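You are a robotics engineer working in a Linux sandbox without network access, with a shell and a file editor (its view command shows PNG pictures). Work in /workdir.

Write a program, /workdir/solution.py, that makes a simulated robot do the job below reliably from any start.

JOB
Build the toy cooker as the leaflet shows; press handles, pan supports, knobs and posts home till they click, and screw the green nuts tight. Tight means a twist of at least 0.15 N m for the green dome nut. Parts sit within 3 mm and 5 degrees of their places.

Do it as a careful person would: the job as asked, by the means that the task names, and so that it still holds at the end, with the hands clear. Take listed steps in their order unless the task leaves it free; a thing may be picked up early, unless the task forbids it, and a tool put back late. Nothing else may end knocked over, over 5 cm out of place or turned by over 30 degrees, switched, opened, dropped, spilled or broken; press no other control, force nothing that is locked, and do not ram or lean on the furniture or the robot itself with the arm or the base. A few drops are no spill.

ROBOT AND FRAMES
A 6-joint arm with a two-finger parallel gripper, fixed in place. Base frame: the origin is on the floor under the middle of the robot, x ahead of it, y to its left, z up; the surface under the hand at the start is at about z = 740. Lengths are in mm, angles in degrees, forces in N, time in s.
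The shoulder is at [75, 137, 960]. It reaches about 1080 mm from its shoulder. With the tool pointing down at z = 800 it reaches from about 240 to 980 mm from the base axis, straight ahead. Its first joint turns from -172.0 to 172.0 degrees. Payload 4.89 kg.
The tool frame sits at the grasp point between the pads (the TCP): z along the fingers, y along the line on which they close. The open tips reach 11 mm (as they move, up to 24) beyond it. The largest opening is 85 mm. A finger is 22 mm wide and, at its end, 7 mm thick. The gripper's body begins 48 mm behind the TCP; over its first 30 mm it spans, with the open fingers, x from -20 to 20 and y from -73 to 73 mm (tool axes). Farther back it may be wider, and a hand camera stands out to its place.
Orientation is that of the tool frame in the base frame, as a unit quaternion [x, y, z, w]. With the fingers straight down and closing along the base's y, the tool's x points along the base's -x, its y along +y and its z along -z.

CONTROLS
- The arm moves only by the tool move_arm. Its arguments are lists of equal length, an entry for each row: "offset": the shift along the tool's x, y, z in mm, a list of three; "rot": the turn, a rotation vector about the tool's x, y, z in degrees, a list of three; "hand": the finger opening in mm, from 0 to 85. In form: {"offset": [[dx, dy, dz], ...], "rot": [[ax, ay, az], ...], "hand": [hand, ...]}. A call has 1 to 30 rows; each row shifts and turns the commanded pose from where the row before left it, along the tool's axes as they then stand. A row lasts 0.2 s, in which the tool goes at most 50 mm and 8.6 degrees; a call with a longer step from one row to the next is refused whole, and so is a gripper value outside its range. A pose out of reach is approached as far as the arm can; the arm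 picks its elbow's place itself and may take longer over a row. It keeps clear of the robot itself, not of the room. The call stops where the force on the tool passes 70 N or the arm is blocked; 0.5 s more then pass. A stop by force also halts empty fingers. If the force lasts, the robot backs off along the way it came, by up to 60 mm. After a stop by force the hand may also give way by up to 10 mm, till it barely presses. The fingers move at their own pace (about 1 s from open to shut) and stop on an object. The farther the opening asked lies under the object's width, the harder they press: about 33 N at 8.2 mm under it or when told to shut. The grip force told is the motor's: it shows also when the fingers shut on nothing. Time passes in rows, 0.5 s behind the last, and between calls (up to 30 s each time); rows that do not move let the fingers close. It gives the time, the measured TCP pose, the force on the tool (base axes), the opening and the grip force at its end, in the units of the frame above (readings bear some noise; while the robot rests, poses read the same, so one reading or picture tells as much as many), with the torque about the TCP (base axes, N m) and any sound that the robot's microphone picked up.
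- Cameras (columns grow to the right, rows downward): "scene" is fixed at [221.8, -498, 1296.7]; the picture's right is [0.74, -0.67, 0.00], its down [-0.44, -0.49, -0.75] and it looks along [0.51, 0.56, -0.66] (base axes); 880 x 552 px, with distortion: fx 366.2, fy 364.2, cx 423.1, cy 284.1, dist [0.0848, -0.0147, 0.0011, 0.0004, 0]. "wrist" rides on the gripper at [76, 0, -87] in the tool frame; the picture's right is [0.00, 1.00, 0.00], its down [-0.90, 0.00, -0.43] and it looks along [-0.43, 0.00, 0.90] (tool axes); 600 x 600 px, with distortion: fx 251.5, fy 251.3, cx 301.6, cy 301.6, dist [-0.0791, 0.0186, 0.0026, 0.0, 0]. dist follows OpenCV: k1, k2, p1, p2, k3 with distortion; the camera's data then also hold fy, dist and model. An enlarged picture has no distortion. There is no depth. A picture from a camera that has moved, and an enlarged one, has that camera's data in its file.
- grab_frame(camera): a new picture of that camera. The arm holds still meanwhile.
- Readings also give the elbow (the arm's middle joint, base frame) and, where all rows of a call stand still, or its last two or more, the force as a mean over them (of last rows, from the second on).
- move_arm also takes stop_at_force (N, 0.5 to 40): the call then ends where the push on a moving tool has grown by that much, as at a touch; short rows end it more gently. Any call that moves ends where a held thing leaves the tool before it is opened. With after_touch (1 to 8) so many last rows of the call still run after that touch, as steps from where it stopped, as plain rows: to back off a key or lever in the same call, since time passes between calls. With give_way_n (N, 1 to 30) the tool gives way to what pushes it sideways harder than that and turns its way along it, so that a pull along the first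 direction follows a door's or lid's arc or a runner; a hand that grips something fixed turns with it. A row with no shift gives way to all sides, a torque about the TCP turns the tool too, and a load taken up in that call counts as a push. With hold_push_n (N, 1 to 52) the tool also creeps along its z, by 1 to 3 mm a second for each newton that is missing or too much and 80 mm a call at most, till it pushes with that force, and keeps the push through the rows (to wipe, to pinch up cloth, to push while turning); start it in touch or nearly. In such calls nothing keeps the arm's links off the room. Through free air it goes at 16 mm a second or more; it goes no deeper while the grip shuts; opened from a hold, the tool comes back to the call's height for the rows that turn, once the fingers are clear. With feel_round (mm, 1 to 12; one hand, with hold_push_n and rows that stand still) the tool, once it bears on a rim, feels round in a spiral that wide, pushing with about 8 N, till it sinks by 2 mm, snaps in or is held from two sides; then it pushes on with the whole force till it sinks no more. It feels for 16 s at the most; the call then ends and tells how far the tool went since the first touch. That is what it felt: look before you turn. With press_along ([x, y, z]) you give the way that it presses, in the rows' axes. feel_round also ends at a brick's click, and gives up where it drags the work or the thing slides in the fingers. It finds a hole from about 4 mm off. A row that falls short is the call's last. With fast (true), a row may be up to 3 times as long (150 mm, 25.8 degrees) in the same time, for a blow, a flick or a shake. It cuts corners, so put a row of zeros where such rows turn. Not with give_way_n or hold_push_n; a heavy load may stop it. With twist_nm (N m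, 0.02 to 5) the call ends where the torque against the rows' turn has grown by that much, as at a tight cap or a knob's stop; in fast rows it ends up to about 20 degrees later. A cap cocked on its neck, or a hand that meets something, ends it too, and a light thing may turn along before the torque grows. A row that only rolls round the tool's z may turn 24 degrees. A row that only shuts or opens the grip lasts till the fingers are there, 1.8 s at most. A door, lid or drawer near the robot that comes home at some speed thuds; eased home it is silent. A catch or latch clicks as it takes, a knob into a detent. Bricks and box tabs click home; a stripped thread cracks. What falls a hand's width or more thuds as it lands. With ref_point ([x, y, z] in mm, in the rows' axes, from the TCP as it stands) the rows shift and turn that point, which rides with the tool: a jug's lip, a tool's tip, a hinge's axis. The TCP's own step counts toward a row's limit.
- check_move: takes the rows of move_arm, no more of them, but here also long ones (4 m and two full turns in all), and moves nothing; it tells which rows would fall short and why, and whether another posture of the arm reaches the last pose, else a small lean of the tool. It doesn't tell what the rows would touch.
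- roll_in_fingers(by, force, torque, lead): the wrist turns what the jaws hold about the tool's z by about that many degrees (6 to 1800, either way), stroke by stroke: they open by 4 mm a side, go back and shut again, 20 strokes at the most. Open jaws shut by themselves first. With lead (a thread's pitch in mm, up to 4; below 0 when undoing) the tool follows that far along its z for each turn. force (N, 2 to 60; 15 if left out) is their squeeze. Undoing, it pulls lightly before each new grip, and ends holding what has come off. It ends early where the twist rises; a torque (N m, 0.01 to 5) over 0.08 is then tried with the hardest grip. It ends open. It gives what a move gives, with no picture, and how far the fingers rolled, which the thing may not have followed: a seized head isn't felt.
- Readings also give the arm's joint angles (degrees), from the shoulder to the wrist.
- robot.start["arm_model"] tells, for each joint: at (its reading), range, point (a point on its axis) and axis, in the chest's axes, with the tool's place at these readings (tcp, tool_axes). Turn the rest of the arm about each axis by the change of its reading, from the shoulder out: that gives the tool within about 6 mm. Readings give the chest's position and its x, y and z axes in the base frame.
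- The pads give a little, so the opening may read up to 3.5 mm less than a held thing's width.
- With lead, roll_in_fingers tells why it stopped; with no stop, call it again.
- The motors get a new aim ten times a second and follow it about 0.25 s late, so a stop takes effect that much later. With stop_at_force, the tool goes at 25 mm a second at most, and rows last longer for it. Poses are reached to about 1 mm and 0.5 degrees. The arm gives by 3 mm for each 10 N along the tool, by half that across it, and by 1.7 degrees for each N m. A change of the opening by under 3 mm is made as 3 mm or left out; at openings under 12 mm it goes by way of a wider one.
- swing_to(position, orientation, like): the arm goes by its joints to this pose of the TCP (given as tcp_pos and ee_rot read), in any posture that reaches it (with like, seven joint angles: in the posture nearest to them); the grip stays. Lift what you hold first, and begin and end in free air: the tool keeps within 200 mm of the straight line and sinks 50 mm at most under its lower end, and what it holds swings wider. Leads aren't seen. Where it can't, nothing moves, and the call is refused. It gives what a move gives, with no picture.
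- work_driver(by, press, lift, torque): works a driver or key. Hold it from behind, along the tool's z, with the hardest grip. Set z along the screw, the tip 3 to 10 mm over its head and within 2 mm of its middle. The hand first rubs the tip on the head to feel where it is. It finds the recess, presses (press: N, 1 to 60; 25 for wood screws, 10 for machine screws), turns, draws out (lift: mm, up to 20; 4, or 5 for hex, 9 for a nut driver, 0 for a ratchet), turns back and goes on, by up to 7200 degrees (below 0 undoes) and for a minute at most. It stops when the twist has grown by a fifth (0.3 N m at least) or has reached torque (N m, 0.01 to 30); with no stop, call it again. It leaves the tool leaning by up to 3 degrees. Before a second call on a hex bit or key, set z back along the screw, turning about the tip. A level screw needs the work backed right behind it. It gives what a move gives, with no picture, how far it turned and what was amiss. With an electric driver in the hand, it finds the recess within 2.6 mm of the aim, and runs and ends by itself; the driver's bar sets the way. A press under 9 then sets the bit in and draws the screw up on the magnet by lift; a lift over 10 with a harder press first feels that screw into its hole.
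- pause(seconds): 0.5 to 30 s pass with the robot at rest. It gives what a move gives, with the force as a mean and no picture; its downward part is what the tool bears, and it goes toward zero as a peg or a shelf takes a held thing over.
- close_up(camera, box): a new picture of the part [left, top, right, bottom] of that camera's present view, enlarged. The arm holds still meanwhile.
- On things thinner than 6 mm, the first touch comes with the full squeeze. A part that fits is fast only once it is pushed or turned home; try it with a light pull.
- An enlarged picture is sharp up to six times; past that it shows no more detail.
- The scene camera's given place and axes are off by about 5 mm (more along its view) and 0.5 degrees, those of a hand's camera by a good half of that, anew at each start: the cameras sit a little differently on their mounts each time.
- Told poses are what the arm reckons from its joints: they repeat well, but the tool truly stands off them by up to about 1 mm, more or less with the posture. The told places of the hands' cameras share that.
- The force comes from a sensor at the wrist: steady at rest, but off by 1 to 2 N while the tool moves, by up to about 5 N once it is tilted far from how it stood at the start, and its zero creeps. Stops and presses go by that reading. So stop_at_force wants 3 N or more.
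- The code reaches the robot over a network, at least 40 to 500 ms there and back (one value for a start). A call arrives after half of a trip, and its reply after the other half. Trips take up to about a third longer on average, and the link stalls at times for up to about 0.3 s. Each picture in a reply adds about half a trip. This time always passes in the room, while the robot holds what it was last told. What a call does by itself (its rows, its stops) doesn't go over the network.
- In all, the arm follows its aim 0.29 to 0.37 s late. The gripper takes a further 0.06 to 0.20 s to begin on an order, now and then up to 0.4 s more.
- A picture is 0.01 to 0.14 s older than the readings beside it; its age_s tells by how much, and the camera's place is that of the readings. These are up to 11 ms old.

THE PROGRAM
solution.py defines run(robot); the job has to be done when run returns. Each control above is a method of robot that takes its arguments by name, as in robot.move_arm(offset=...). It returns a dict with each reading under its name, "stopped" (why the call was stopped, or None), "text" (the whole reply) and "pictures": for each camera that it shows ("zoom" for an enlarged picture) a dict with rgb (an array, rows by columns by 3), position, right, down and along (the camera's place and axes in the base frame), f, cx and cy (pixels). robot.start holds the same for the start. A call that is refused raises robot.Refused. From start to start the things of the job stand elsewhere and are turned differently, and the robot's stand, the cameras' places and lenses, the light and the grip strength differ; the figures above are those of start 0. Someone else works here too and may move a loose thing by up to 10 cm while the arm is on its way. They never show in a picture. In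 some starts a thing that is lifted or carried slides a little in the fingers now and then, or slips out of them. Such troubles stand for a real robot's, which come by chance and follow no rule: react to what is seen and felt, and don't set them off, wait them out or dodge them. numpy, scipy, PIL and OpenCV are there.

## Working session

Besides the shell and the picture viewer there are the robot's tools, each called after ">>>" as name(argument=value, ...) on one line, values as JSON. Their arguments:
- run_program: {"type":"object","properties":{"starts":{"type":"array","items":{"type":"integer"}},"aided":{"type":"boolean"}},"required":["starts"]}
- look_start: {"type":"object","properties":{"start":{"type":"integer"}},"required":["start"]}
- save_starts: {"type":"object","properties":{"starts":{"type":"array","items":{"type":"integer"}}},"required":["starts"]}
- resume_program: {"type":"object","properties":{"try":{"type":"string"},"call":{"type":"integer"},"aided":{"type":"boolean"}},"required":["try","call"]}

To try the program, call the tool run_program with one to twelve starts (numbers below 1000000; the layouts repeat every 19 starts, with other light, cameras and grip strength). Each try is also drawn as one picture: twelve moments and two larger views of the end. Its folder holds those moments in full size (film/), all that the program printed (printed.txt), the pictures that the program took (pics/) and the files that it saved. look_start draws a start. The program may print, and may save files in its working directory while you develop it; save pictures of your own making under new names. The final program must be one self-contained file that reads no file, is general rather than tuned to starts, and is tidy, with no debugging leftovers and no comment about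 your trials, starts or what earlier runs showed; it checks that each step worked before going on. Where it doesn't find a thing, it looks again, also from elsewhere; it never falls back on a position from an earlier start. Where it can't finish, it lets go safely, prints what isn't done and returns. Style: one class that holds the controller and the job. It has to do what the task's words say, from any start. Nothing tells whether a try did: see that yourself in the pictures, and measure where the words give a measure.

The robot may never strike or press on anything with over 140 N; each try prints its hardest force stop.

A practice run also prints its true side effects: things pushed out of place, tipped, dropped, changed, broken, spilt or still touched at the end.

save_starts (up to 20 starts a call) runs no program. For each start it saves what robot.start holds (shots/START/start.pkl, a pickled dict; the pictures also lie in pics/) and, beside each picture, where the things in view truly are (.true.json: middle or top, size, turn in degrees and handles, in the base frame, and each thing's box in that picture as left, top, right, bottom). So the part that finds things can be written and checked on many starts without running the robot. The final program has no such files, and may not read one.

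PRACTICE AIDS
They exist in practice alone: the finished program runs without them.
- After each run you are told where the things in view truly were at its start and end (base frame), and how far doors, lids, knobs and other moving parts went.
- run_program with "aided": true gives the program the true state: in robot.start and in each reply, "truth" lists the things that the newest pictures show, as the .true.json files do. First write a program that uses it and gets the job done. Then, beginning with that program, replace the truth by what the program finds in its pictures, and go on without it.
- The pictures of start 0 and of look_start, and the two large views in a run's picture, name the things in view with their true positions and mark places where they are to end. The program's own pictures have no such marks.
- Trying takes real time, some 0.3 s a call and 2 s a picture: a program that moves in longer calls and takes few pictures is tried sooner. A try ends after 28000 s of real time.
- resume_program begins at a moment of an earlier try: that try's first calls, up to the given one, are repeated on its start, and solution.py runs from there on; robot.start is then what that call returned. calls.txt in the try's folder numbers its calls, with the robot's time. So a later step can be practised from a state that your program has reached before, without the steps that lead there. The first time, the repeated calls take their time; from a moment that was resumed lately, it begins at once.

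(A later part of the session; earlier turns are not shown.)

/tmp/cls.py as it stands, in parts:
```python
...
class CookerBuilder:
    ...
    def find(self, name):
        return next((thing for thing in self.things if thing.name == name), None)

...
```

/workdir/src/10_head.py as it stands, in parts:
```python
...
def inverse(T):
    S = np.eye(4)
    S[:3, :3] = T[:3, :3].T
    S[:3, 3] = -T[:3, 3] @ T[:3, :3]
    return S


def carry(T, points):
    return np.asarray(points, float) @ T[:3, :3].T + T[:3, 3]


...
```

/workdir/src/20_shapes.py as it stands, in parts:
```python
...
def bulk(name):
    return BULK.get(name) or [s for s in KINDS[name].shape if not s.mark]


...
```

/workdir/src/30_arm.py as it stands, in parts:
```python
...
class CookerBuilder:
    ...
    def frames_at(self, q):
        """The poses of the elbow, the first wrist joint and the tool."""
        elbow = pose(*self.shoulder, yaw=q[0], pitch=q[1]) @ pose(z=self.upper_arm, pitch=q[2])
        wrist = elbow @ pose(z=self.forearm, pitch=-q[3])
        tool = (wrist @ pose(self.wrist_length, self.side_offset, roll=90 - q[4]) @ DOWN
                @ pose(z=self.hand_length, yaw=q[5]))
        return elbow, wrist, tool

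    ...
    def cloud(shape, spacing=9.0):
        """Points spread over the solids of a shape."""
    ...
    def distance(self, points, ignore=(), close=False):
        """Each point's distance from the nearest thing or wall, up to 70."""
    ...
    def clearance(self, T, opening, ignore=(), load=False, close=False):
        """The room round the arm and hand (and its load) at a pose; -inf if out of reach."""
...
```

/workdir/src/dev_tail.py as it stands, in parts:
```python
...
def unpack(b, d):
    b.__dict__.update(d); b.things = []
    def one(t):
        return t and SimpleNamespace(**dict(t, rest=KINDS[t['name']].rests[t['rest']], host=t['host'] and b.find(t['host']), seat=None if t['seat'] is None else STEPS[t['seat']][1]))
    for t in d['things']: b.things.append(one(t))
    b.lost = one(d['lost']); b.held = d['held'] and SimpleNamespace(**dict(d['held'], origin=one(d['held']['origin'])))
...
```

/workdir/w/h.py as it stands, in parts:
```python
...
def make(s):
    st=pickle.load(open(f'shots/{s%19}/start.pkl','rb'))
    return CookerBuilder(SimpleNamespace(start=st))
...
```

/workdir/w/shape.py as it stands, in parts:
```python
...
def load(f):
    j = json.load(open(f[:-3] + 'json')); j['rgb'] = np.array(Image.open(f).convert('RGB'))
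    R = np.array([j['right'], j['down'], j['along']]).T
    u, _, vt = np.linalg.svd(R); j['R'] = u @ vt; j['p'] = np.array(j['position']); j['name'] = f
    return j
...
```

```bash
cd /workdir; cat src/80_job.py src/dev_tail.py src/dev_run.py src/dev_drop.py src/dev_soft.py w/build.sh w/ed.py; ls runs | tail -40
```

```text
    # -------------------------------------------------------------------------------------- job

    def fetch(self, name, seat):
        """Gets a part into the hand, in a grip that serves for its seat."""
        for _ in range(7):
            loose = [t for t in self.things[::-1] if t.name == name and t.seat is None]
            if not loose:
                raise Setback(f"the {name} is not in sight")
            plan = next(filter(None, (self.plan(thing, seat) for thing in loose)), None)
            if plan is None:
                break
            self.take(plan.thing, plan.hold)
            if self.held and plan.layby is None:
                return
            if self.held:
                self.lay_down(plan.layby)
        raise Setback(f"no way to take the {name} to its seat")

    def do_step(self, name, seat):
        """Gets a part fast in its seat, from wherever things stand."""
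        if not self.surveyed:
            self.survey()
        if self.unsure and not self.held:
            self.take_stock()
        thing = next((t for t in self.things if t.seat is seat), None)
        if thing is None:
            if not self.held:
                self.fetch(name, seat)
            thing = self.put(seat)
        if name == "nut":
            self.screw(thing)
        elif KINDS[name].clicks and not thing.clicked:
            self.press_home(thing)

    def recover(self, keep):
        """Gets the hand free after a setback. A load is kept, or put back where it was taken."""
        self.aim, self.unsure = self.tool(), True
        if self.held and not keep:
            self.lay_down(self.held.origin.pose, self.held.origin.host)
        if not self.held:
            self.set_fingers(max(self.opening, 24))
            self.move(self.raised(self.aim, max(self.aim[2, 3], self.table_z + 200)), step=20)

    def persist(self, name, seat, tries=8):
        """Keeps at a step through setbacks; tells whether it got done."""
        for left in reversed(range(tries)):
            try:
                self.do_step(name, seat)
                return True
            except (Setback, self.robot.Refused) as trouble:
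                print(f"Setback at the {name}: {trouble}")
                self.debug("SETBACK", trouble)
                self.checkpoint()
            with contextlib.suppress(Setback, self.robot.Refused):
                self.recover(keep=left and (left % 2 or name in ("post", "panel")))
        return False

    def withdraw(self):
        """Sets down whatever is still in the hand, and takes the hand clear."""
        with contextlib.suppress(Setback, self.robot.Refused):
            if self.held:
                self.move(shifted(self.aim, (self.table_z - self.aim[2, 3]) * UP), stop_at_force=4)
                thing = self.thing(self.held.name, self.tool() @ self.held.pose)
                self.let_go(thing)
                self.leave(thing)
            self.travel(pose(540, -30, self.table_z + 330) @ DOWN)

    def build(self):
        for step, (name, seat) in enumerate(STEPS):
            self.debug("=====", step, name)
            if not self.persist(name, seat):
                print("Not done:", ", ".join(part for part, _ in STEPS[step:]))
                break
            self.checkpoint()
        self.withdraw()


import pickle, time, base64, zlib
np.set_printoptions(precision=2, suppress=True, linewidth=200)
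LOG = open('log.txt', 'w')
def _debug(self, *a):
    print('[%d %.0f]' % (self.robot.n, self.now.get('time', 0)), *a, file=LOG, flush=True)
class Counted:
    def __init__(s, robot, n=0):
        s._r = robot; s.n = n; s.start = robot.start; s.Refused = robot.Refused; s.truth = {}
        s.note(robot.start)
    def note(s, r):
        for t in r.get('truth', []) or []: s.truth[(t['name'], tuple(t['centre']))] = t
    def __getattr__(s, name):
        f = getattr(s._r, name)
        def g(**k):
            s.n += 1
            r = f(**k); s.note(r)
            print('--', s.n, name, {a: (b if a not in ('offset', 'rot', 'hand') else (len(b) if a != 'hand' else b[-1]) if a != 'offset' else np.sum(b, 0).round(1).tolist()) for a, b in k.items()}, '\n', r['text'], file=TXT, flush=True)
            return r
        return g
TXT = open('replies.txt', 'w')
CookerBuilder.debug = _debug
def _status(self, word, T):
    self.debug(word, "off", untwist(inverse(T) @ self.tool() @ self.held.pose), "F", self.now["wrist_force"], "M", self.now["wrist_torque"],
               "w", self.now["grip_width"], "clicks", self.clicks, (self.now["stopped"] or "")[:30])
CookerBuilder.status = _status
def pack(b):
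    def one(t):
        return t and dict(name=t.name, pose=t.pose, rest=[r is t.rest for r in KINDS[t.name].rests].index(True), host=t.host and t.host.name,
                    seat=None if t.seat is None else [s is t.seat for _, s in STEPS].index(True), clicked=t.clicked, examined=t.examined)
    d = {k: v for k, v in b.__dict__.items() if k not in ('robot', 'now', 'clouds', 'lens', 'things', 'lost', 'held', 'mounts', 'rng')}
    d.update(things=[one(t) for t in b.things], lost=one(b.lost), mounts=[b.mount] * 20,
             held=b.held and dict(b.held.__dict__, origin=one(b.held.origin)))
    return d
def unpack(b, d):
    b.__dict__.update(d); b.things = []
    def one(t):
        return t and SimpleNamespace(**dict(t, rest=KINDS[t['name']].rests[t['rest']], host=t['host'] and b.find(t['host']), seat=None if t['seat'] is None else STEPS[t['seat']][1]))
    for t in d['things']: b.things.append(one(t))
    b.lost = one(d['lost']); b.held = d['held'] and SimpleNamespace(**dict(d['held'], origin=one(d['held']['origin'])))
def checkpoint(b):
    pickle.dump(pack(b), open('state_%d.pkl' % b.robot.n, 'wb'))
CookerBuilder.checkpoint = checkpoint
REC = open('rec.pkl', 'wb')
def _record(self, tag, views, name, before, after):
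    pickle.dump(dict(tag=tag, call=self.robot.n, name=name, before=before, after=after, state=pack(self),
                     views=[dict(told=v.told, K=v.K, opening=v.opening) for v in views]), REC); REC.flush()
CookerBuilder.record = _record
def run(robot):
    b = CookerBuilder(Counted(robot))
    b.build()
    print('end at', b.now['time'], 'cpu', round(time.process_time()))
# practice runner: lets each part go once during a carry
import random
_send = CookerBuilder.send
def send(self, path, still=2, **options):
    path = list(path)
    if self.held and getattr(self, 'drop', None) and len(path) > 6 and still == 3:
        self.drop = None
        k = self.rng.randint(2, len(path) - 1)
        if k > 4: _send(self, path[:k - 3], still=0); path = path[k - 3:]; k = 3
        batch = path[:k] + path[k - 1:k] * 2
        rows = np.array([untwist(inverse(a) @ b) for a, b in zip([self.aim] + batch, batch)])
        self.robot.move_arm(offset=rows[:, :3].tolist(), rot=rows[:, 3:].tolist(), hand=[min(85., self.held.hold.width + 12.)] * len(rows))
        self.aim = batch[-1]
        self.debug("DROPPED", self.held.name, (self.aim @ self.held.pose)[:3, 3])
        _send(self, [], still=6)
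        held = self.held; self.held = None; self.set_fingers(85)
        self.lost = self.thing(held.name, self.aim @ held.pose); raise Setback("dropped")
    return _send(self, path, still, **options)
CookerBuilder.send = send
def run(robot):
    b = CookerBuilder(Counted(robot))
    b.rng = random.Random(int(np.asarray(robot.start["pictures"]["wrist"]["rgb"], float).sum()))
    failed = []
    for step, (name, seat) in enumerate(STEPS):
        b.debug("=====", step, name)
        b.drop = b.rng.random() < DROP.get(name, 0.6)
        if not b.persist(name, seat, tries=4):
            print("NOT DONE", step, name); b.debug("NOT DONE"); failed.append(name)
            if b.held: b.withdraw()
            if name in ("post", "panel", "rail"): break
        b.checkpoint()
    b.withdraw()
    print('end at', b.now['time'], 'cpu', round(time.process_time()))
DROP = {"panel": 0, "post": 0.4, "rail": 0.8, "sink": 0.8, "spout": 0.8}
_sits = CookerBuilder.sits
def sits(self, thing):
    ok = _sits(self, thing)
    if not ok: self.debug("WOULD FAIL sits", thing.name)
    return True
CookerBuilder.sits = sits
#!/bin/bash
cd /workdir; cat src/[1-8]0_*.py src/dev_tail.py "$@" > solution.py; python3 -m py_compile solution.py && wc -l solution.py
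import os; os.chdir('/workdir')
def sub(p,a,b):
    p=[f'src/{f}' for f in sorted(os.listdir('src')) if f.startswith(str(p))][0]
    s=open(p).read(); assert s.count(a)==1,(p,a,s.count(a)); open(p,'w').write(s.replace(a,b))
def func(p,name,new):
    """replaces a method"""
    import re
    p=[f'src/{f}' for f in sorted(os.listdir('src')) if f.startswith(str(p))][0]
    s=open(p).read(); m=re.search(r'^(    @staticmethod\n)?    def %s\(.*?(?=^    (def |@|# --)|\Z)'%name,s,re.S|re.M); assert m,name
    end=m.end()==len(s)
    open(p,'w').write(s[:m.start()]+(new.strip('\n')+('\n' if end else '\n\n') if new else '')+s[m.end():])
011_start14
011_start15
011_start16
011_start17
011_start18
012_start17
013_start0
013_start13
013_start15
013_start16
013_start2
013_start3
013_start8
013_start9
014_start3
015_start3
016_start0
016_start1
016_start17
016_start2
016_start4
016_start8
017_start10
017_start3
017_start5
017_start6
017_start7
017_start9
018_start22
018_start24
018_start25
018_start26
018_start28
018_start29
018_start30
018_start31
018_start32
018_start33
018_start34
018_start35
```

```bash
cd /workdir; cat runs/018_start35/printed.txt | head -40; head -70 runs/018_start35/log.txt | cut -c1-220; ls runs/018_start35 runs/018_start35/film; cat w/rep.py w/pick.py w/ex.py w/resume.py w/t_plan.py
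```

```text
Setback at the spout: the arm was stopped
Setback at the spout: the arm was stopped
Setback at the spout: the arm was stopped
Setback at the spout: the arm was stopped
Setback at the spout: the arm was stopped
Setback at the spout: the arm was stopped
Setback at the spout: the arm was stopped
Setback at the spout: the arm was stopped
Not done: spout, red handle, blue handle, ring, ring, support, support, knob, knob, post, post, panel, rail, nut, nut
end at 559.5 cpu 51
[0 0] ===== 0 sink
[12 21] locate body [0.83, 0.56] [([748.9, 14.7], 12.1, 0.64, 454), ([748.9, 14.6], -167.9, 0.32, -376)]
[12 21] locate leaflet [0.89, 0.45] [([1010.2, 36.1], 0.1, 0.65, 240)]
[12 21] locate block [0.63, 0.23] [([808.0, -209.9], 176.1, 0.56, -144), ([808.1, -210.1], -4.1, 0.71, 420)]
[26 52] calibration shares [0.96, 0.96, 0.95, 0.93, 0.98, 0.99]
[26 52] mount [  1.19   2.95   1.73   0.06  -0.25   0.47 752.6   15.87 799.99  11.64] rms px 0.14
[26 52] calibration shares [0.94, 0.96, 0.95, 0.92, 0.98, 0.99]
[26 52] mount [  1.19   2.94   1.71   0.05  -0.25   0.46 752.61  15.87 800.    11.64] rms px 0.13
[26 52] locate body [0.83, 0.53] [([752.2, 15.5], 11.7, 0.75, 708), ([752.2, 15.7], -168.3, 0.33, -294)]
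[26 52] locate leaflet [0.89, 0.41] [([1013.5, 34.4], 0.2, 0.79, 282)]
[26 52] locate block [0.64, 0.23] [([811.2, -209.8], 174.9, 0.65, -73), ([811.2, -209.7], -4.9, 0.78, 464)]
[26 52] rail [0.69, 0.29, 0.27] [([711.0, 208.0], 7, 1.6)]
[26 52] ring [0.8, 0.79, 0.2, 0.19] [([716.0, 294.0], 0, 1.71), ([622.0, 445.0], 0, 1.6)]
[26 52] sink [0.79, 0.44, 0.43] [([887.0, 336.0], 68, 1.46)]
[26 52] support [0.73, 0.71, 0.17] [([814.0, -353.0], 1, 1.45), ([688.0, -361.0], -4, 1.27)]
[26 52] spout [0.8, 0.63, 0.56] [([1056.0, -266.0], -107, 1.4), ([1157.0, 626.0], 125, 0.63), ([1157.0, -632.0], 55, 0.6)]
[26 52] knob [0.84, 0.74] [([571.0, 347.0], 0, 1.75), ([625.0, 324.0], 0, 1.56)]
[26 52] red handle [0.82] [([887.0, -336.0], 0, 1.75)]
[26 52] blue handle [0.79] [([940.0, 425.0], 0, 1.76)]
[26 52] nut [0.82, 0.77] [([844.0, -540.0], 0, 1.61), ([605.0, -144.0], 0, 1.45)]
[29 72] look sink [ 0.65  0.09  0.    0.    0.   -1.  ] share 0.60
[33 81] grip sink lean 0 skew 0 off [-0.73 -0.   -0.17] width 58.0 force 28.8 [-0.5, 0.3, 1.7]
[37 90] load sink (array([-0.2, -0.2,  0.9,  0. ,  0.8, -0.2]), 0.82, 253, 349) (array([-0.3, -0.2,  1. ,  0. ,  0.8, -0.2]), 0.83, 249, 349)
[38 90] body [ 0.21 -0.58  0.15  0.    0.   -0.05] share 0.97
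[40 94] above off [-0.13 -0.15 21.81 -0.01 -0.    0.36] F [-0.2, 0.2, -0.2] M [-0.03, -0.01, -0.01] w 58.0 clicks 0 
[41 97] down off [ 0.48 -0.17 -0.19 -0.01 -0.    0.36] F [-0.4, 0.5, 0.8] M [-0.05, -0.01, 0.0] w 58.0 clicks 0 stopped in row 10: the force o
[42 99] pressed off [ 0.47 -0.28 -0.59  0.    0.11  0.24] F [-2.4, 2.1, 8.2] M [-0.17, -0.06, -0.06] w 58.0 clicks 0 
[46 105] sits sink [0.42 0.59 0.88] share 0.85 276 328
[46 105] ===== 1 spout
[49 119] look spout [-0.45  1.54 -0.    0.    0.   -7.04] share 0.61
[51 122] look spout [-0.26  0.08 -0.    0.   -0.   -0.66] share 0.79
[54 129] SETBACK the arm was stopped
[68 157] locate body [0.71, 0.28] [([752.3, 15.4], 11.6, 0.76, 638), ([752.3, 15.3], 11.6, 0.76, 646), ([752.3, 15.4], -168.4, 0.38, -275)]
[68 157] locate leaflet [0.89, 0.36] [([1015.1, 37.0], 0.4, 0.74, 185), ([1015.3, 35.1], 0.4, 0.61, 162)]
[68 157] locate block [0.65, 0.24] [([810.8, -210.0], -4.8, 0.91, 489), ([810.8, -210.0], 175.1, 0.74, -62), ([810.9, -210.0], -4.8, 0.91, 486)]
[68 157] shows rail 0.94 20898
[68 157] shows ring 0.89 4224
[68 157] shows ring 0.9 4381
[68 157] shows support 0.56 1478
[68 157] shows support 0.65 2390
[68 157] shows spout 0.81 532
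[68 157] shows knob 0.86 2212
[68 157] shows knob 0.82 2364
[68 157] shows red handle 0.74 434
[68 157] shows blue handle 0.79 533
[68 157] shows nut 0.85 662
[68 157] shows nut 0.86 2367
[71 170] look spout [ 3.63  0.95 -0.    0.   -0.   -0.72] share 0.71
[75 179] SETBACK the arm was stopped
[89 207] locate body [0.77, 0.28] [([752.3, 15.5], 11.7, 0.77, 595), ([752.3, 15.5], 11.7, 0.77, 591), ([752.3, 15.6], -168.2, 0.44, -172)]
[89 207] locate leaflet [0.9, 0.38] [([1016.3, 36.6], 0.7, 0.87, 198), ([1016.5, 36.4], 0.7, 0.87, 197)]
[89 207] locate block [0.65, 0.23] [([810.8, -210.5], -4.6, 0.83, 516), ([810.9, -211.6], 175.1, 0.65, -98), ([811.0, -210.7], -4.6, 0.88, 527)]
[89 207] shows rail 0.93 19770
[89 207] shows ring 0.89 4400
[89 207] shows ring 0.9 4305
[89 207] shows support 0.54 1477
[89 207] shows support 0.63 2387
[89 207] shows spout 0.81 712
[89 207] shows knob 0.84 1602
[89 207] shows knob 0.81 1450
[89 207] shows red handle 0.77 568
[89 207] shows blue handle 0.8 557
[89 207] shows nut 0.86 782
[89 207] shows nut 0.83 2448
[89 207] seek support [(0.74, [814.0, -352.0, 740.0]), (0.34, [668.0, -21.0, 800.0]), (0.24, [654.0, -53.0, 800.0])]
[100 243] examine support [(0.93, 1022, 1.0), (0.93, 1022, 1.0), (0.93, 1022, 1.0), (0.93, 1022, 1.0), (0.93, 1022, 1.0), (0.93, 1022, 1.0)]
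[100 243] found support [ 814.8  -352.27  740.  ] rest 0 tilt 0.6 z -0.1 share 0.92 None False
[103 256] look spout [ 0.01  0.11 -0.   -0.    0.    0.08] share 0.70
[107 265] SETBACK the arm was stopped
[121 292] locate body [0.78, 0.28] [([752.7, 15.6], 11.7, 0.73, 612), ([752.7, 15.6], 11.7, 0.73, 605), ([752.7, 15.7], -168.3, 0.34, -285)]
runs/018_start35:
calls.txt
film
film.png
log.txt
pics
printed.txt
rec.pkl
replies.txt
solution.py
state_107.pkl
state_128.pkl
state_149.pkl
state_181.pkl
state_202.pkl
state_223.pkl
state_46.pkl
state_54.pkl
state_75.pkl

runs/018_start35/film:
00_0s.png
01_30s.png
02_66s.png
03_83s.png
04_112s.png
05_147s.png
06_189s.png
07_239s.png
08_306s.png
09_362s.png
10_452s.png
11_560s.png
import sys,re
t=open(f'runs/{sys.argv[1]}/replies.txt').read().split('\n-- ')
for a in sys.argv[2:]:
    lo,_,hi=a.partition('-')
    for b in t:
        n=int(b.lstrip('- ').split()[0])
        if int(lo)<=n<=int(hi or lo):
            print(' | '.join(l.strip() for l in b.split('\n') if not re.match(r'\s*(chest|elbow|joint|ee_rot|mean force)',l)))
# python3 w/pick.py size cols run:call ... : overlays of recorded fits
__name__='x'; exec(open('w/rec.py').read())
b=make(0); ims=[]; size=int(sys.argv[1])
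for a in sys.argv[3:]:
    run,call=a.split(':')
    for r in records(run):
        if str(r['call']) in call.split(','):
          for v in restore(b,run,r):
            im=overlay(b,v,r['name'],r['after'],size,ignore=own(b,r),load=r['tag']!='load')
            cv2.putText(im,f"{run[4:]} {r['call']} {r['tag']}",(4,16),0,.5,(0,255,255),1); ims.append(im)
sheet(ims,int(sys.argv[2]))
# python3 w/ex.py size cols nviews run:call ... : examine records
__name__='x'; exec(open('w/rec.py').read())
b=make(0); ims=[]; size=int(sys.argv[1]); nv=int(sys.argv[3])
for a in sys.argv[4:]:
    run,call=a.split(':')
    for r in records(run):
        if str(r['call']) in call.split(',') and r['tag']=='examine':
          for v in restore(b,run,r)[:nv]:
            im=overlay(b,v,r['name'],r['after'],size)
            cv2.putText(im,f"{run[4:]} {r['call']} {r['name']}",(4,16),0,.5,(0,255,255),1); ims.append(im)
sheet(ims,int(sys.argv[2]))
# python3 w/resume.py RUN N runner.py... : builds solution.py that resumes with the state saved at call N
import sys,pickle,base64,zlib,subprocess,json,glob
run,n=sys.argv[1:3]
raw=open(f'runs/{run}/state_{n}.pkl','rb').read()
lens=json.load(open(sorted(glob.glob(f'runs/{run}/pics/*_wrist.json'))[0]))
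lens={k:lens[k] for k in ('f','cx','cy','dist')}
open('w/_res.py','w').write(f'''
def restore(robot):
    b = CookerBuilder.__new__(CookerBuilder)
    unpack(b, pickle.loads(zlib.decompress(base64.b64decode({base64.b64encode(zlib.compress(raw))!r}))))
    b.robot = Counted(robot, {n}); b.now = robot.start; b.clouds = {{}}
    b.lens = dict({lens!r}, rgb=np.zeros((600, 600, 3)))
    return b
''')
subprocess.run(['w/build.sh','w/_res.py',*sys.argv[3:]])
exec(open('w/h.py').read())
L=pickle.load(open('w/layouts.pkl','rb'))
for s in (map(int,sys.argv[1:]) if sys.argv[1:] else range(19)):
    b=make(s); old_state(b,L[s]); out=[]; t0=time.time(); body=b.find('body')
    for name,seat in STEPS:
        for k in range(4):
            loose=[t for t in b.things[::-1] if t.name==name and t.seat is None]
            p=next(filter(None,(b.plan(t,seat) for t in loose)),None)
            if p is None:
                t=loose[0]; out.append(f'{name}:NONE({max(b.room_to_take(t,h) for h in t.rest.holds):.0f})'); b.things=b.others(t); break
            t,h=p.thing,p.hold; r=b.room_to_take(t,h); b.things=b.others(t)
            if p.layby is None:
                place,rs=b.best_seat(name,seat,inverse(h.pose)@t.rest.pose,h.ajar)
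                if h.cost or r<6 or k or rs<4: out.append(f'{name}:l{h.lean} c{h.cost:g} r{r:.0f}/{rs:.0f};')
                break
            out.append(f'{name}:STAGE l{h.lean} s{h.skew} r{r:.0f};'); b.things.append(b.thing(name,p.layby))
        b.things.append(b.thing(name,body.pose@seat,body,seat))
    print(s,round(time.time()-t0),' '.join(out),flush=True)
```

```bash
cd /workdir; python3 - <<'E'
import pickle
s=pickle.load(open('shots/0/start.pkl','rb'))
print(s['arm_model'])
print(s['text'][:3000])
E
```

```text
{'at': [-6.35, -0.09, 0.0, 102.12, 102.09, 90.06, -6.36], 'range': [[-170.0, 170.0], [-95.0, 112.0], [0.0, 0.0], [2.0, 164.0], [-66.0, 273.0], [-170.0, 170.0], [-175.0, 175.0]], 'point': [[60.0, 0.0, 0.0], [75.3, 137.2, 0.0], [75.3, 137.2, 0.0], [60.1, 7.0, 425.0], [441.1, -35.4, 343.3], [455.2, 90.8, 343.3], [554.7, 79.6, 243.4]], 'axis': [[0.0, 0.0, 1.0], [0.1107, 0.9939, 0.0], [0.0, 0.0, 0.0], [0.1107, 0.9939, 0.0], [-0.1107, -0.9939, 0.0], [-0.9939, 0.1107, -0.0011], [0.001, -0.0012, -1.0]], 'slides': [False, False, False, False, False, False, False], 'tcp': [554.8, 79.5, 101.4], 'tool_axes': [[-1.0, -0.0002, -0.001], [-0.0001, 1.0, -0.0012], [0.001, -0.0012, -1.0]]}
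time: 0.0
tcp_pos: [554.7, 79.7, 1061.6]
ee_rot: [0.0, 1.0, -0.001, 0.001]
wrist_force: [0.0, 0.0, 0.0]
wrist_torque: [0.0, 0.0, 0.0]
grip_width: 85.2
gripper_force: 0.0
joint angles: [-6.4, -0.1, 0.0, 102.1, 102.1, 90.1, -6.4]
elbow: [60.1, 7.1, 1385.1]
chest position: [-0.1, 0.1, 959.8]
chest axes: [[1.0, 0.0004, 0.0], [-0.0004, 1.0, 0.0], [0.0, 0.0, 1.0]]
```

```bash
cd /workdir; python3 - <<'E'
t=open('runs/018_start35/replies.txt').read().split('\n-- ')
for b in t:
    n=int(b.lstrip('- ').split()[0])
    if n in (51,52,53,54,55,74,75): print(b,'\n')
E
cat w/h.py w/rec.py
```

```text
51 close_up {'camera': 'wrist', 'box': [203, 231, 354, 382]} 
 3.90 times; it has an f, cx and cy of its own 

52 move_arm {'offset': [-0.1, -0.8, -0.1], 'rot': 2, 'hand': 39.15101918911225} 
 time: 123.9
tcp_pos: [1021.3, -224.0, 813.9]
ee_rot: [0.884, -0.364, 0.27, 0.113]
wrist_force: [-1.7, 0.3, 0.1]
wrist_torque: [-0.03, -0.21, 0.07]
grip_width: 39.1
gripper_force: 0.1
joint angles: [-17.2, 73.0, 0.0, 35.0, 138.8, 105.2, -156.7]
elbow: [449.7, -113.9, 1084.8]
joints allow a turn about the tool's z of: [330.0, -10.0]
chest position: [-0.1, -0.1, 960.1]
chest axes: [[1.0, 0.0, 0.0], [0.0, 1.0, 0.0], [0.0, 0.0, 1.0]] 

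53 move_arm {'offset': [0.0, 0.0, 55.0], 'rot': 4, 'hand': 39.15101918911225, 'stop_at_force': 8} 
 time: 127.3
tcp_pos: [1044.5, -246.5, 780.1]
ee_rot: [0.882, -0.364, 0.276, 0.112]
wrist_force: [-1.7, 1.1, 0.2]
mean force: [-1.73, 1.03, 0.08]
wrist_torque: [-0.11, -0.21, 0.01]
grip_width: 39.1
gripper_force: 0.0
joint angles: [-18.2, 83.3, 0.0, 19.1, 134.1, 104.6, -157.5]
elbow: [462.9, -124.9, 1009.9]
joints allow a turn about the tool's z of: [330.0, -10.0]
the forearm leant on something, up to 36 N
chest position: [-1.0, 0.3, 960.1]
chest axes: [[1.0, 0.0, 0.001], [0.0, 1.0, -0.0004], [-0.001, 0.0004, 1.0]]
hardest press of base, trunk or arm so far: 36 N 

54 move_arm {'offset': [-7.8, 0.1, 9.2], 'rot': 3, 'hand': 39.15101918911225} 
 time: 128.7
tcp_pos: [1047.9, -246.1, 782.9]
ee_rot: [0.881, -0.364, 0.282, 0.11]
wrist_force: [-1.7, 0.6, 0.2]
mean force: [-1.67, 0.77, 0.3]
wrist_torque: [-0.07, -0.21, 0.06]
grip_width: 39.1
gripper_force: 0.2
joint angles: [-18.1, 83.4, 0.0, 18.7, 134.5, 104.4, -157.5]
elbow: [463.0, -125.0, 1009.1]
joints allow a turn about the tool's z of: [330.0, -10.0]
the forearm leant on something, up to 73 N
chest position: [-0.3, -0.0, 960.1]
chest axes: [[1.0, -0.0001, 0.0004], [0.0001, 1.0, -0.0001], [-0.0004, 0.0001, 1.0]]
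hardest press of base, trunk or arm so far: 73 N
stops so far: 1
stopped in row 3: the arm was blocked (forearm on something outside); the commanded pose is now the measured one 

55 move_arm {'offset': [0.0, 0.0, 0.0], 'rot': 4, 'hand': 39.15101918911225} 
 time: 130.2
tcp_pos: [1047.9, -246.5, 783.1]
ee_rot: [0.881, -0.364, 0.282, 0.11]
wrist_force: [-2.1, 0.7, 0.3]
mean force: [-1.86, 0.62, 0.18]
wrist_torque: [-0.07, -0.25, 0.07]
grip_width: 39.1
gripper_force: 0.0
joint angles: [-18.2, 83.4, 0.0, 18.7, 134.6, 104.4, -157.5]
elbow: [463.0, -125.0, 1009.1]
joints allow a turn about the tool's z of: [330.0, -10.0]
the forearm leant on something, up to 14 N
chest position: [-0.3, -0.0, 960.1]
chest axes: [[1.0, 0.0, 0.0004], [0.0, 1.0, -0.0001], [-0.0004, 0.0001, 1.0]]
hardest press of base, trunk or arm so far: 73 N
stops so far: 1 

74 move_arm {'offset': [6.9, -1.1, 8.1], 'rot': 3, 'hand': 39.15101918911225} 
 time: 177.5
tcp_pos: [1048.0, -247.8, 778.5]
ee_rot: [0.367, 0.881, -0.113, 0.276]
wrist_force: [-2.0, 0.8, 0.2]
mean force: [-1.9, 0.71, 0.15]
wrist_torque: [-0.08, -0.24, 0.07]
grip_width: 39.7
gripper_force: 0.1
joint angles: [-18.1, 85.6, 0.0, 14.5, 131.7, 104.9, 22.9]
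elbow: [465.0, -125.0, 992.1]
joints allow a turn about the tool's z of: [150.0, -190.0]
the forearm leant on something, up to 61 N
chest position: [-1.5, 0.5, 960.2]
chest axes: [[1.0, 0.0, 0.0018], [0.0, 1.0, -0.0006], [-0.0018, 0.0006, 1.0]]
hardest press of base, trunk or arm so far: 73 N
stops so far: 1 

75 move_arm {'offset': [6.5, -1.4, 8.1], 'rot': 3, 'hand': 39.15101918911225} 
 time: 179.4
tcp_pos: [1052.1, -250.3, 790.8]
ee_rot: [0.37, 0.879, -0.114, 0.278]
wrist_force: [-1.7, 0.6, 0.1]
mean force: [-2.06, 0.39, -0.12]
wrist_torque: [-0.05, -0.22, 0.06]
grip_width: 39.7
gripper_force: 0.1
joint angles: [-18.2, 86.0, 0.0, 11.7, 129.6, 105.0, 23.1]
elbow: [464.9, -126.0, 989.1]
joints allow a turn about the tool's z of: [150.0, -190.0]
the forearm leant on something, up to 79 N
chest position: [0.0, -0.0, 960.1]
chest axes: [[1.0, 0.0, 0.0], [0.0, 1.0, 0.0], [0.0, 0.0, 1.0]]
hardest press of base, trunk or arm so far: 78 N
stops so far: 2
stopped in row 3: the arm was blocked (forearm on something outside); the commanded pose is now the measured one 

import sys,glob,json,pickle,time
from PIL import Image
for f in ('10_head','20_shapes'): exec(compile(open(f'src/{f}.py').read(),f,'exec'))
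_src=''.join(open(f).read() for f in sorted(glob.glob('src/[3-8]0_*.py'))); open('/tmp/cls.py','w').write(_src); exec(compile(_src,'/tmp/cls.py','exec'))
_t=open('src/dev_tail.py').read(); exec(_t[_t.index('def pack'):_t.index('def checkpoint')])
np.set_printoptions(precision=2, suppress=True, linewidth=170)
def loadpic(f):
    j=json.load(open(f[:-3]+'json')); j['rgb']=np.array(Image.open(f).convert('RGB')); return j
def make(s):
    st=pickle.load(open(f'shots/{s%19}/start.pkl','rb'))
    return CookerBuilder(SimpleNamespace(start=st))
def asview(b,f,w=85.2):
    j=loadpic(f); T=b.told_camera(j)@inverse(b.mount)
    b.now=dict(tcp_pos=T[:3,3],ee_rot=Rotation.from_matrix(T[:3,:3]).as_quat(),grip_width=w)
    return b.view_of(j)
CookerBuilder.debug=lambda s,*a: print(*a)
CookerBuilder.record=lambda s,*a: None
NM={'toy cooker body':'body','toy sink':'sink','toy spout':'spout','toy hob ring':'ring','tiled back panel':'panel','blue top rail':'rail','red tap handle':'red handle','blue tap handle':'blue handle','toy pan support':'support','toy cooker knob':'knob','grooved post':'post','green dome nut':'nut'}
def draw(b,v,things=None):
    im=np.clip(v.rgb,0,255).astype(np.uint8).copy()
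    for t in (things or b.things):
        for s in KINDS[t.name].shape:
            c=carry(t.pose,s.corners)
            if (carry(inverse(b.camera(v)),c)[:,2]<5).any(): continue
            h=cv2.convexHull(np.round(b.project(v,c)*8).astype(np.int32)); cv2.polylines(im,[h],True,(255,0,255),1,cv2.LINE_AA,3)
    return im
def old_state(b,d):
    """loads a state of the first source version"""
    b.__dict__.update({k:v for k,v in d.items() if k not in('things','held')}); b.things=[]; b.held=None
    for t in d['things']:
        x=b.thing(t.name,t.pose); b.things.append(x)
        if getattr(t,'built',False):
            x.host=b.find('body'); x.seat=min((s for n,s in STEPS if n==t.name),key=lambda s:apart(x.host.pose@s,t.pose)[0])
    for x in b.things:
        if x.name in('post','panel') and x.seat is None: x.host=b.find('block')
def sheet(ims,cols,out='w/a.png'):
    while len(ims)%cols: ims.append(ims[0]*0)
    Image.fromarray(np.vstack([np.hstack(ims[i:i+cols]) for i in range(0,len(ims),cols)])).save(out)
IDX={}
def picfile(run,told,K):
    if run not in IDX: IDX[run]=[(f[:-4]+'png',json.load(open(f))) for f in glob.glob(f'runs/{run}/pics/*.json') if 'scene' not in f]
    return min(IDX[run],key=lambda x:np.abs(np.array(x[1]['position'])-told[:3,3]).sum()+abs(x[1]['f']-K[0,0]))[0]
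def overlay(b,v,name,T,size=400,col=(255,0,255),ignore=(),load=True):
    im=np.clip(v.rgb*(150/np.percentile(v.rgb,90)),0,255).astype(np.uint8); k=size/600; im=cv2.resize(im,(size,size),interpolation=cv2.INTER_AREA if k<1 else cv2.INTER_CUBIC)
    P,uv,n,c=b.outline(v,KINDS[name].shape,T,b.cover(v,load=load),ignore)
    for p in uv: cv2.circle(im,tuple(np.round(((p+.5)*k-.5)*8).astype(int)),4,col,-1,cv2.LINE_AA,3)
    return im
# python3 w/rec.py RUNS tags names|calls [cols size] : overlays of the recorded fits
exec(open('w/h.py').read())
def records(run):
    f=open(f'runs/{run}/rec.pkl','rb')
    while True:
        try: yield pickle.load(f)
        except EOFError: return
def restore(b,run,r):
    unpack(b,r['state']); m=b.mount; vs=[]
    for v in r['views']:
        b.mounts=[m]*20; b.mount=m
        vs.append(asview(b,picfile(run,v['told'],v['K']),v['opening']))
    b.mount=m
    return vs
def own(b,r):
    return [t for t in b.things if t.name==r['name'] and apart(t.pose,r['before'])[0]<9]
if __name__=='__main__':
    b=make(0); ims=[]; size=int(sys.argv[5]) if len(sys.argv)>5 else 400
    for run in sys.argv[1].split(','):
      for r in records(run):
        if (sys.argv[2]=='all' or r['tag'] in sys.argv[2].split(',')) and (sys.argv[3]=='all' or r['name'].split()[-1] in sys.argv[3].split(',') or str(r['call']) in sys.argv[3].split(',')):
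          for v in restore(b,run,r):
            im=overlay(b,v,r['name'],r['after'],size,ignore=own(b,r),load=r['tag']!='load')
            cv2.putText(im,f"{run[4:]} {r['call']} {r['tag']}",(4,16),0,.5,(0,255,255),1); ims.append(im)
    print(len(ims)); cols=int(sys.argv[4]) if len(sys.argv)>4 else 4
    sheet(ims[:cols*(1500//size)],cols)
```

View /workdir/runs/018_start35/film.png

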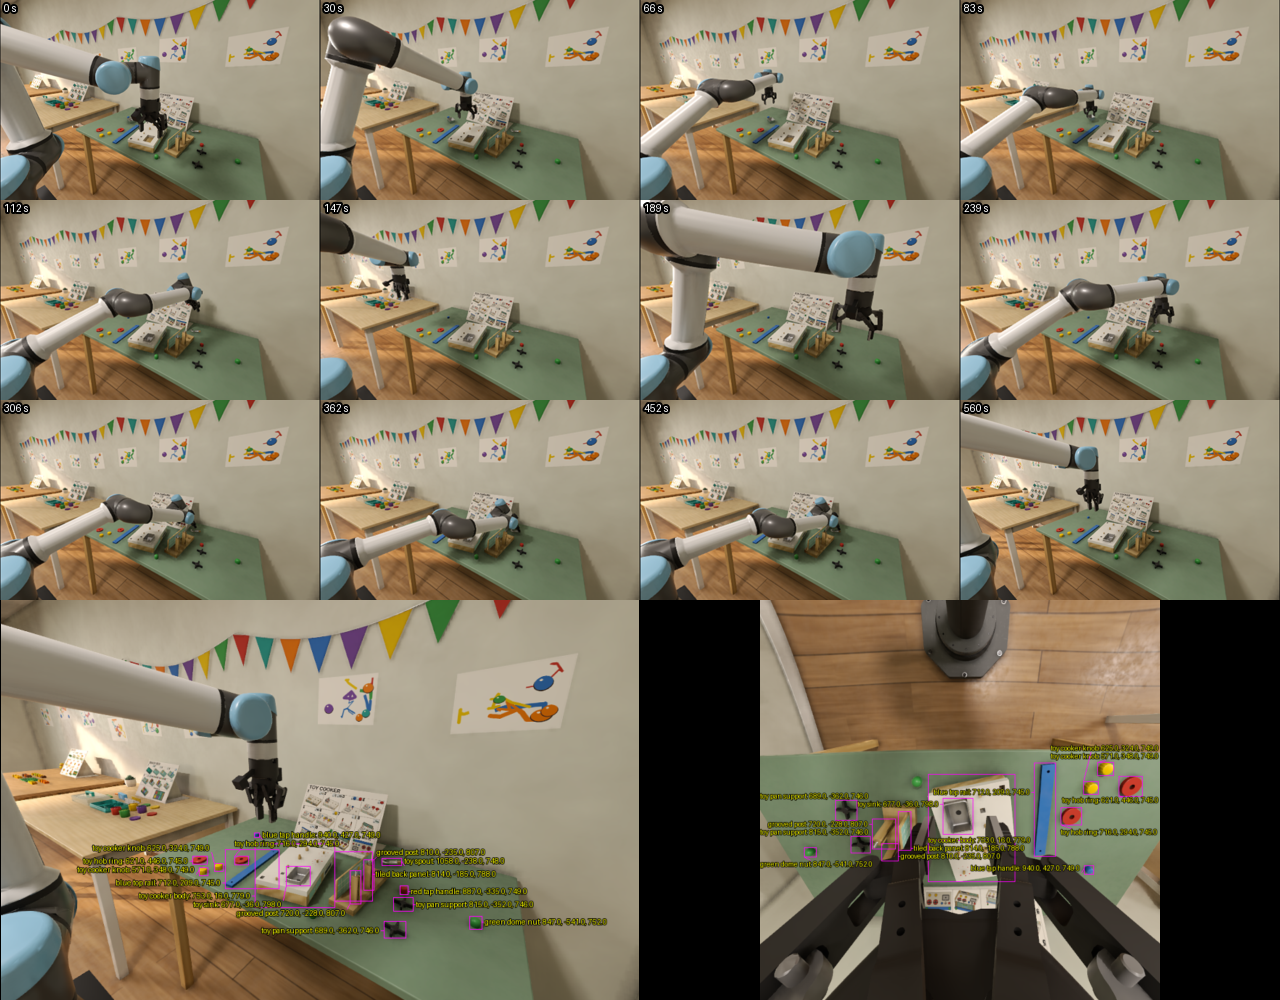

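```bash
cd /workdir; cat > w/t_arm.py <<'E'
exec(open('w/h.py').read())
import re
b=make(35); unpack(b,pickle.load(open('runs/018_start35/state_54.pkl','rb')))
t=open('runs/018_start35/replies.txt').read().split('\n-- ')
for blk in t:
    if 'leant' in blk:
        n=int(blk.lstrip('- ').split()[0])
        q=np.array(eval(re.search(r'joint angles: (.*)',blk).group(1)))[[0,1,3,4,5,6]]
        el,wr,tool=b.frames_at(q)
        out=[]
        for th in b.things:
            if th.name in('post','panel','leaflet'):
                p=carry(inverse(el),carry(th.pose,b.cloud(bulk(th.name),3)))
                d=np.hypot(p[:,0],p[:,1]-7)+np.maximum(p[:,2]-b.forearm,0)
                d2=np.hypot(p[:,0],p[:,2]-b.forearm)+np.maximum(abs(p[:,1]-7)-50,0)
                out.append((th.name,p[d.argmin()].round().tolist(),round(d.min()),p[d2.argmin()].round().tolist(),round(d2.min())))
        print(n,re.search(r'up to (\d+)',blk).group(1),q.round(), el[:3,3].round(), round(b.clearance(tool,39,[b.find('spout')],close=True),1)); print('    ',*out,sep='\n     ')
print(b.forearm,b.side_offset,b.wrist_length,b.hand_length)
E
python3 w/t_arm.py | head -60
```

```text
53 36 [ -18.   83.   19.  134.  105. -158.] [ 461. -132. 1010.] 4.1
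    
     ('leaflet', [52.0, 145.0, 606.0], 361, [78.0, 141.0, 600.0], 306)
     ('post', [78.0, -8.0, 300.0], 79, [78.0, -9.0, 301.0], 120)
     ('post', [59.0, 12.0, 386.0], 59, [59.0, 12.0, 386.0], 59)
     ('panel', [99.0, 57.0, 379.0], 110, [99.0, 57.0, 379.0], 99)
54 73 [ -18.   83.   19.  134.  104. -158.] [ 461. -131. 1009.] 2.3
    
     ('leaflet', [52.0, 144.0, 606.0], 360, [79.0, 140.0, 600.0], 305)
     ('post', [79.0, -9.0, 300.0], 81, [79.0, -10.0, 300.0], 121)
     ('post', [60.0, 10.0, 386.0], 60, [60.0, 10.0, 386.0], 61)
     ('panel', [97.0, 61.0, 392.0], 111, [100.0, 55.0, 378.0], 101)
55 14 [ -18.   83.   19.  135.  104. -158.] [ 461. -132. 1009.] 4.1
    
     ('leaflet', [52.0, 145.0, 606.0], 361, [79.0, 142.0, 600.0], 307)
     ('post', [79.0, -8.0, 300.0], 80, [79.0, -9.0, 300.0], 121)
     ('post', [60.0, 12.0, 386.0], 61, [60.0, 12.0, 386.0], 61)
     ('panel', [100.0, 57.0, 378.0], 112, [100.0, 57.0, 378.0], 101)
56 13 [ -18.   70.   23.  126.  104. -158.] [ 440. -125. 1105.] 44.7
    
     ('leaflet', [97.0, 166.0, 674.0], 468, [147.0, 159.0, 654.0], 402)
     ('post', [217.0, -8.0, 313.0], 218, [217.0, -9.0, 313.0], 231)
     ('post', [213.0, 12.0, 396.0], 217, [212.0, 12.0, 401.0], 212)
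     ('panel', [250.0, 57.0, 387.0], 254, [250.0, 57.0, 387.0], 250)
73 31 [-18.  85.  15. 132. 105.  24.] [ 463. -132.  994.] -0.2
    
     ('leaflet', [59.0, 143.0, 599.0], 356, [83.0, 140.0, 593.0], 300)
     ('post', [74.0, -9.0, 293.0], 76, [74.0, -10.0, 294.0], 123)
     ('post', [58.0, 10.0, 380.0], 58, [58.0, 10.0, 380.0], 60)
     ('panel', [97.0, 55.0, 371.0], 109, [94.0, 62.0, 388.0], 99)
74 61 [-18.  86.  14. 132. 105.  23.] [ 463. -132.  993.] -0.5
    
     ('leaflet', [60.0, 143.0, 599.0], 355, [84.0, 140.0, 592.0], 300)
     ('post', [74.0, -9.0, 292.0], 75, [73.0, -10.0, 293.0], 123)
     ('post', [58.0, 10.0, 379.0], 58, [58.0, 10.0, 379.0], 60)
     ('panel', [97.0, 55.0, 370.0], 109, [94.0, 62.0, 390.0], 99)
75 79 [-18.  86.  12. 130. 105.  23.] [ 463. -133.  990.] -inf
    
     ('leaflet', [68.0, 147.0, 599.0], 363, [92.0, 144.0, 592.0], 306)
     ('post', [83.0, -8.0, 289.0], 84, [83.0, -9.0, 289.0], 132)
     ('post', [71.0, 12.0, 376.0], 71, [71.0, 12.0, 376.0], 73)
     ('panel', [110.0, 57.0, 365.0], 121, [110.0, 57.0, 365.0], 113)
105 37 [-18.  85.  15. 132. 105.  23.] [ 463. -132.  994.] 0.2
    
     ('leaflet', [58.0, 144.0, 600.0], 356, [84.0, 140.0, 593.0], 301)
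     ('post', [74.0, -9.0, 293.0], 76, [74.0, -10.0, 293.0], 124)
     ('post', [59.0, 10.0, 380.0], 59, [59.0, 10.0, 380.0], 60)
     ('panel', [98.0, 55.0, 371.0], 109, [95.0, 62.0, 387.0], 100)
106 70 [-18.  86.  13. 131. 104.  23.] [ 463. -133.  989.] 1.4
    
     ('leaflet', [62.0, 147.0, 597.0], 358, [87.0, 143.0, 590.0], 302)
     ('post', [73.0, -7.0, 291.0], 74, [73.0, -8.0, 291.0], 124)
     ('post', [58.0, 13.0, 378.0], 59, [58.0, 13.0, 378.0], 60)
     ('panel', [98.0, 58.0, 368.0], 110, [98.0, 58.0, 368.0], 102)
107 81 [-18.  86.  12. 130. 104.  23.] [ 462. -133.  991.] 2.9
    
     ('leaflet', [68.0, 148.0, 599.0], 363, [92.0, 145.0, 591.0], 307)
     ('post', [82.0, -7.0, 290.0], 83, [82.0, -8.0, 290.0], 131)
     ('post', [69.0, 13.0, 377.0], 69, [69.0, 13.0, 377.0], 71)
     ('panel', [108.0, 58.0, 366.0], 120, [108.0, 58.0, 366.0], 112)
```

```bash
cd /workdir; grep -l "leant" runs/*/replies.txt; cat > w/t_arm2.py <<'E'
exec(open('w/h.py').read())
import re,os
b=make(0); res={k:[] for k in ('hand','w1','w2','fore','upper')}
for run in sorted(glob.glob('runs/01[678]_*')):
    if '35' in run: continue
    sts=sorted((int(f.split('_')[-1][:-4]),f) for f in glob.glob(run+'/state_*.pkl'))
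    t=open(run+'/replies.txt').read().split('\n-- '); cur=None
    for blk in t:
        n=int(blk.lstrip('- ').split()[0]); m=re.search(r'joint angles: (.*)',blk)
        f=[f for k,f in sts if k<=n]
        if not m or not f: continue
        if f[-1]!=cur: cur=f[-1]; unpack(b,pickle.load(open(cur,'rb')))
        q=np.array(eval(m.group(1)))[[0,1,3,4,5,6]]
        el,wr,T=b.frames_at(q)
        if wr[2,3]>1010: continue
        L=dict(hand=carry(T, np.linspace([0, 0, -200], [0, 0, -b.hand_length - 25], 3)),w1=carry(wr, np.linspace([0, -25, 0], [0, b.side_offset, 0], 5)),
          w2=carry(wr, np.linspace([-25, b.side_offset, 0], [70, b.side_offset, 0], 4)),fore=carry(el, np.linspace([0, 7, 90], [0, 7, b.forearm], 19)))
        for k,p in L.items(): res[k].append((round(float(min(b.distance(p).min(),p[:,2].min()-740))),run[5:],n))
for k,v in res.items(): print(k,sorted(v)[:8])
E
python3 w/t_arm2.py
```

```text
runs/018_start35/replies.txt
hand [(70, '016_start0', 45), (70, '016_start0', 47), (70, '016_start0', 48), (70, '016_start0', 49), (70, '016_start0', 50), (70, '016_start0', 51), (70, '016_start0', 70), (70, '016_start0', 93)]
w1 [(44, '018_start26', 52), (44, '018_start26', 53), (45, '018_start26', 51), (61, '017_start5', 151), (61, '017_start5', 152), (61, '017_start5', 153), (63, '017_start7', 103), (63, '017_start7', 104)]
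w2 [(59, '017_start5', 151), (59, '017_start5', 152), (59, '017_start5', 153), (64, '018_start34', 223), (64, '018_start34', 224), (64, '018_start34', 225), (70, '016_start0', 45), (70, '016_start0', 47)]
fore [(58, '018_start26', 51), (58, '018_start26', 52), (58, '018_start26', 53), (63, '017_start7', 103), (63, '017_start7', 104), (63, '017_start7', 105), (69, '018_start29', 539), (69, '018_start29', 540)]
upper []
```

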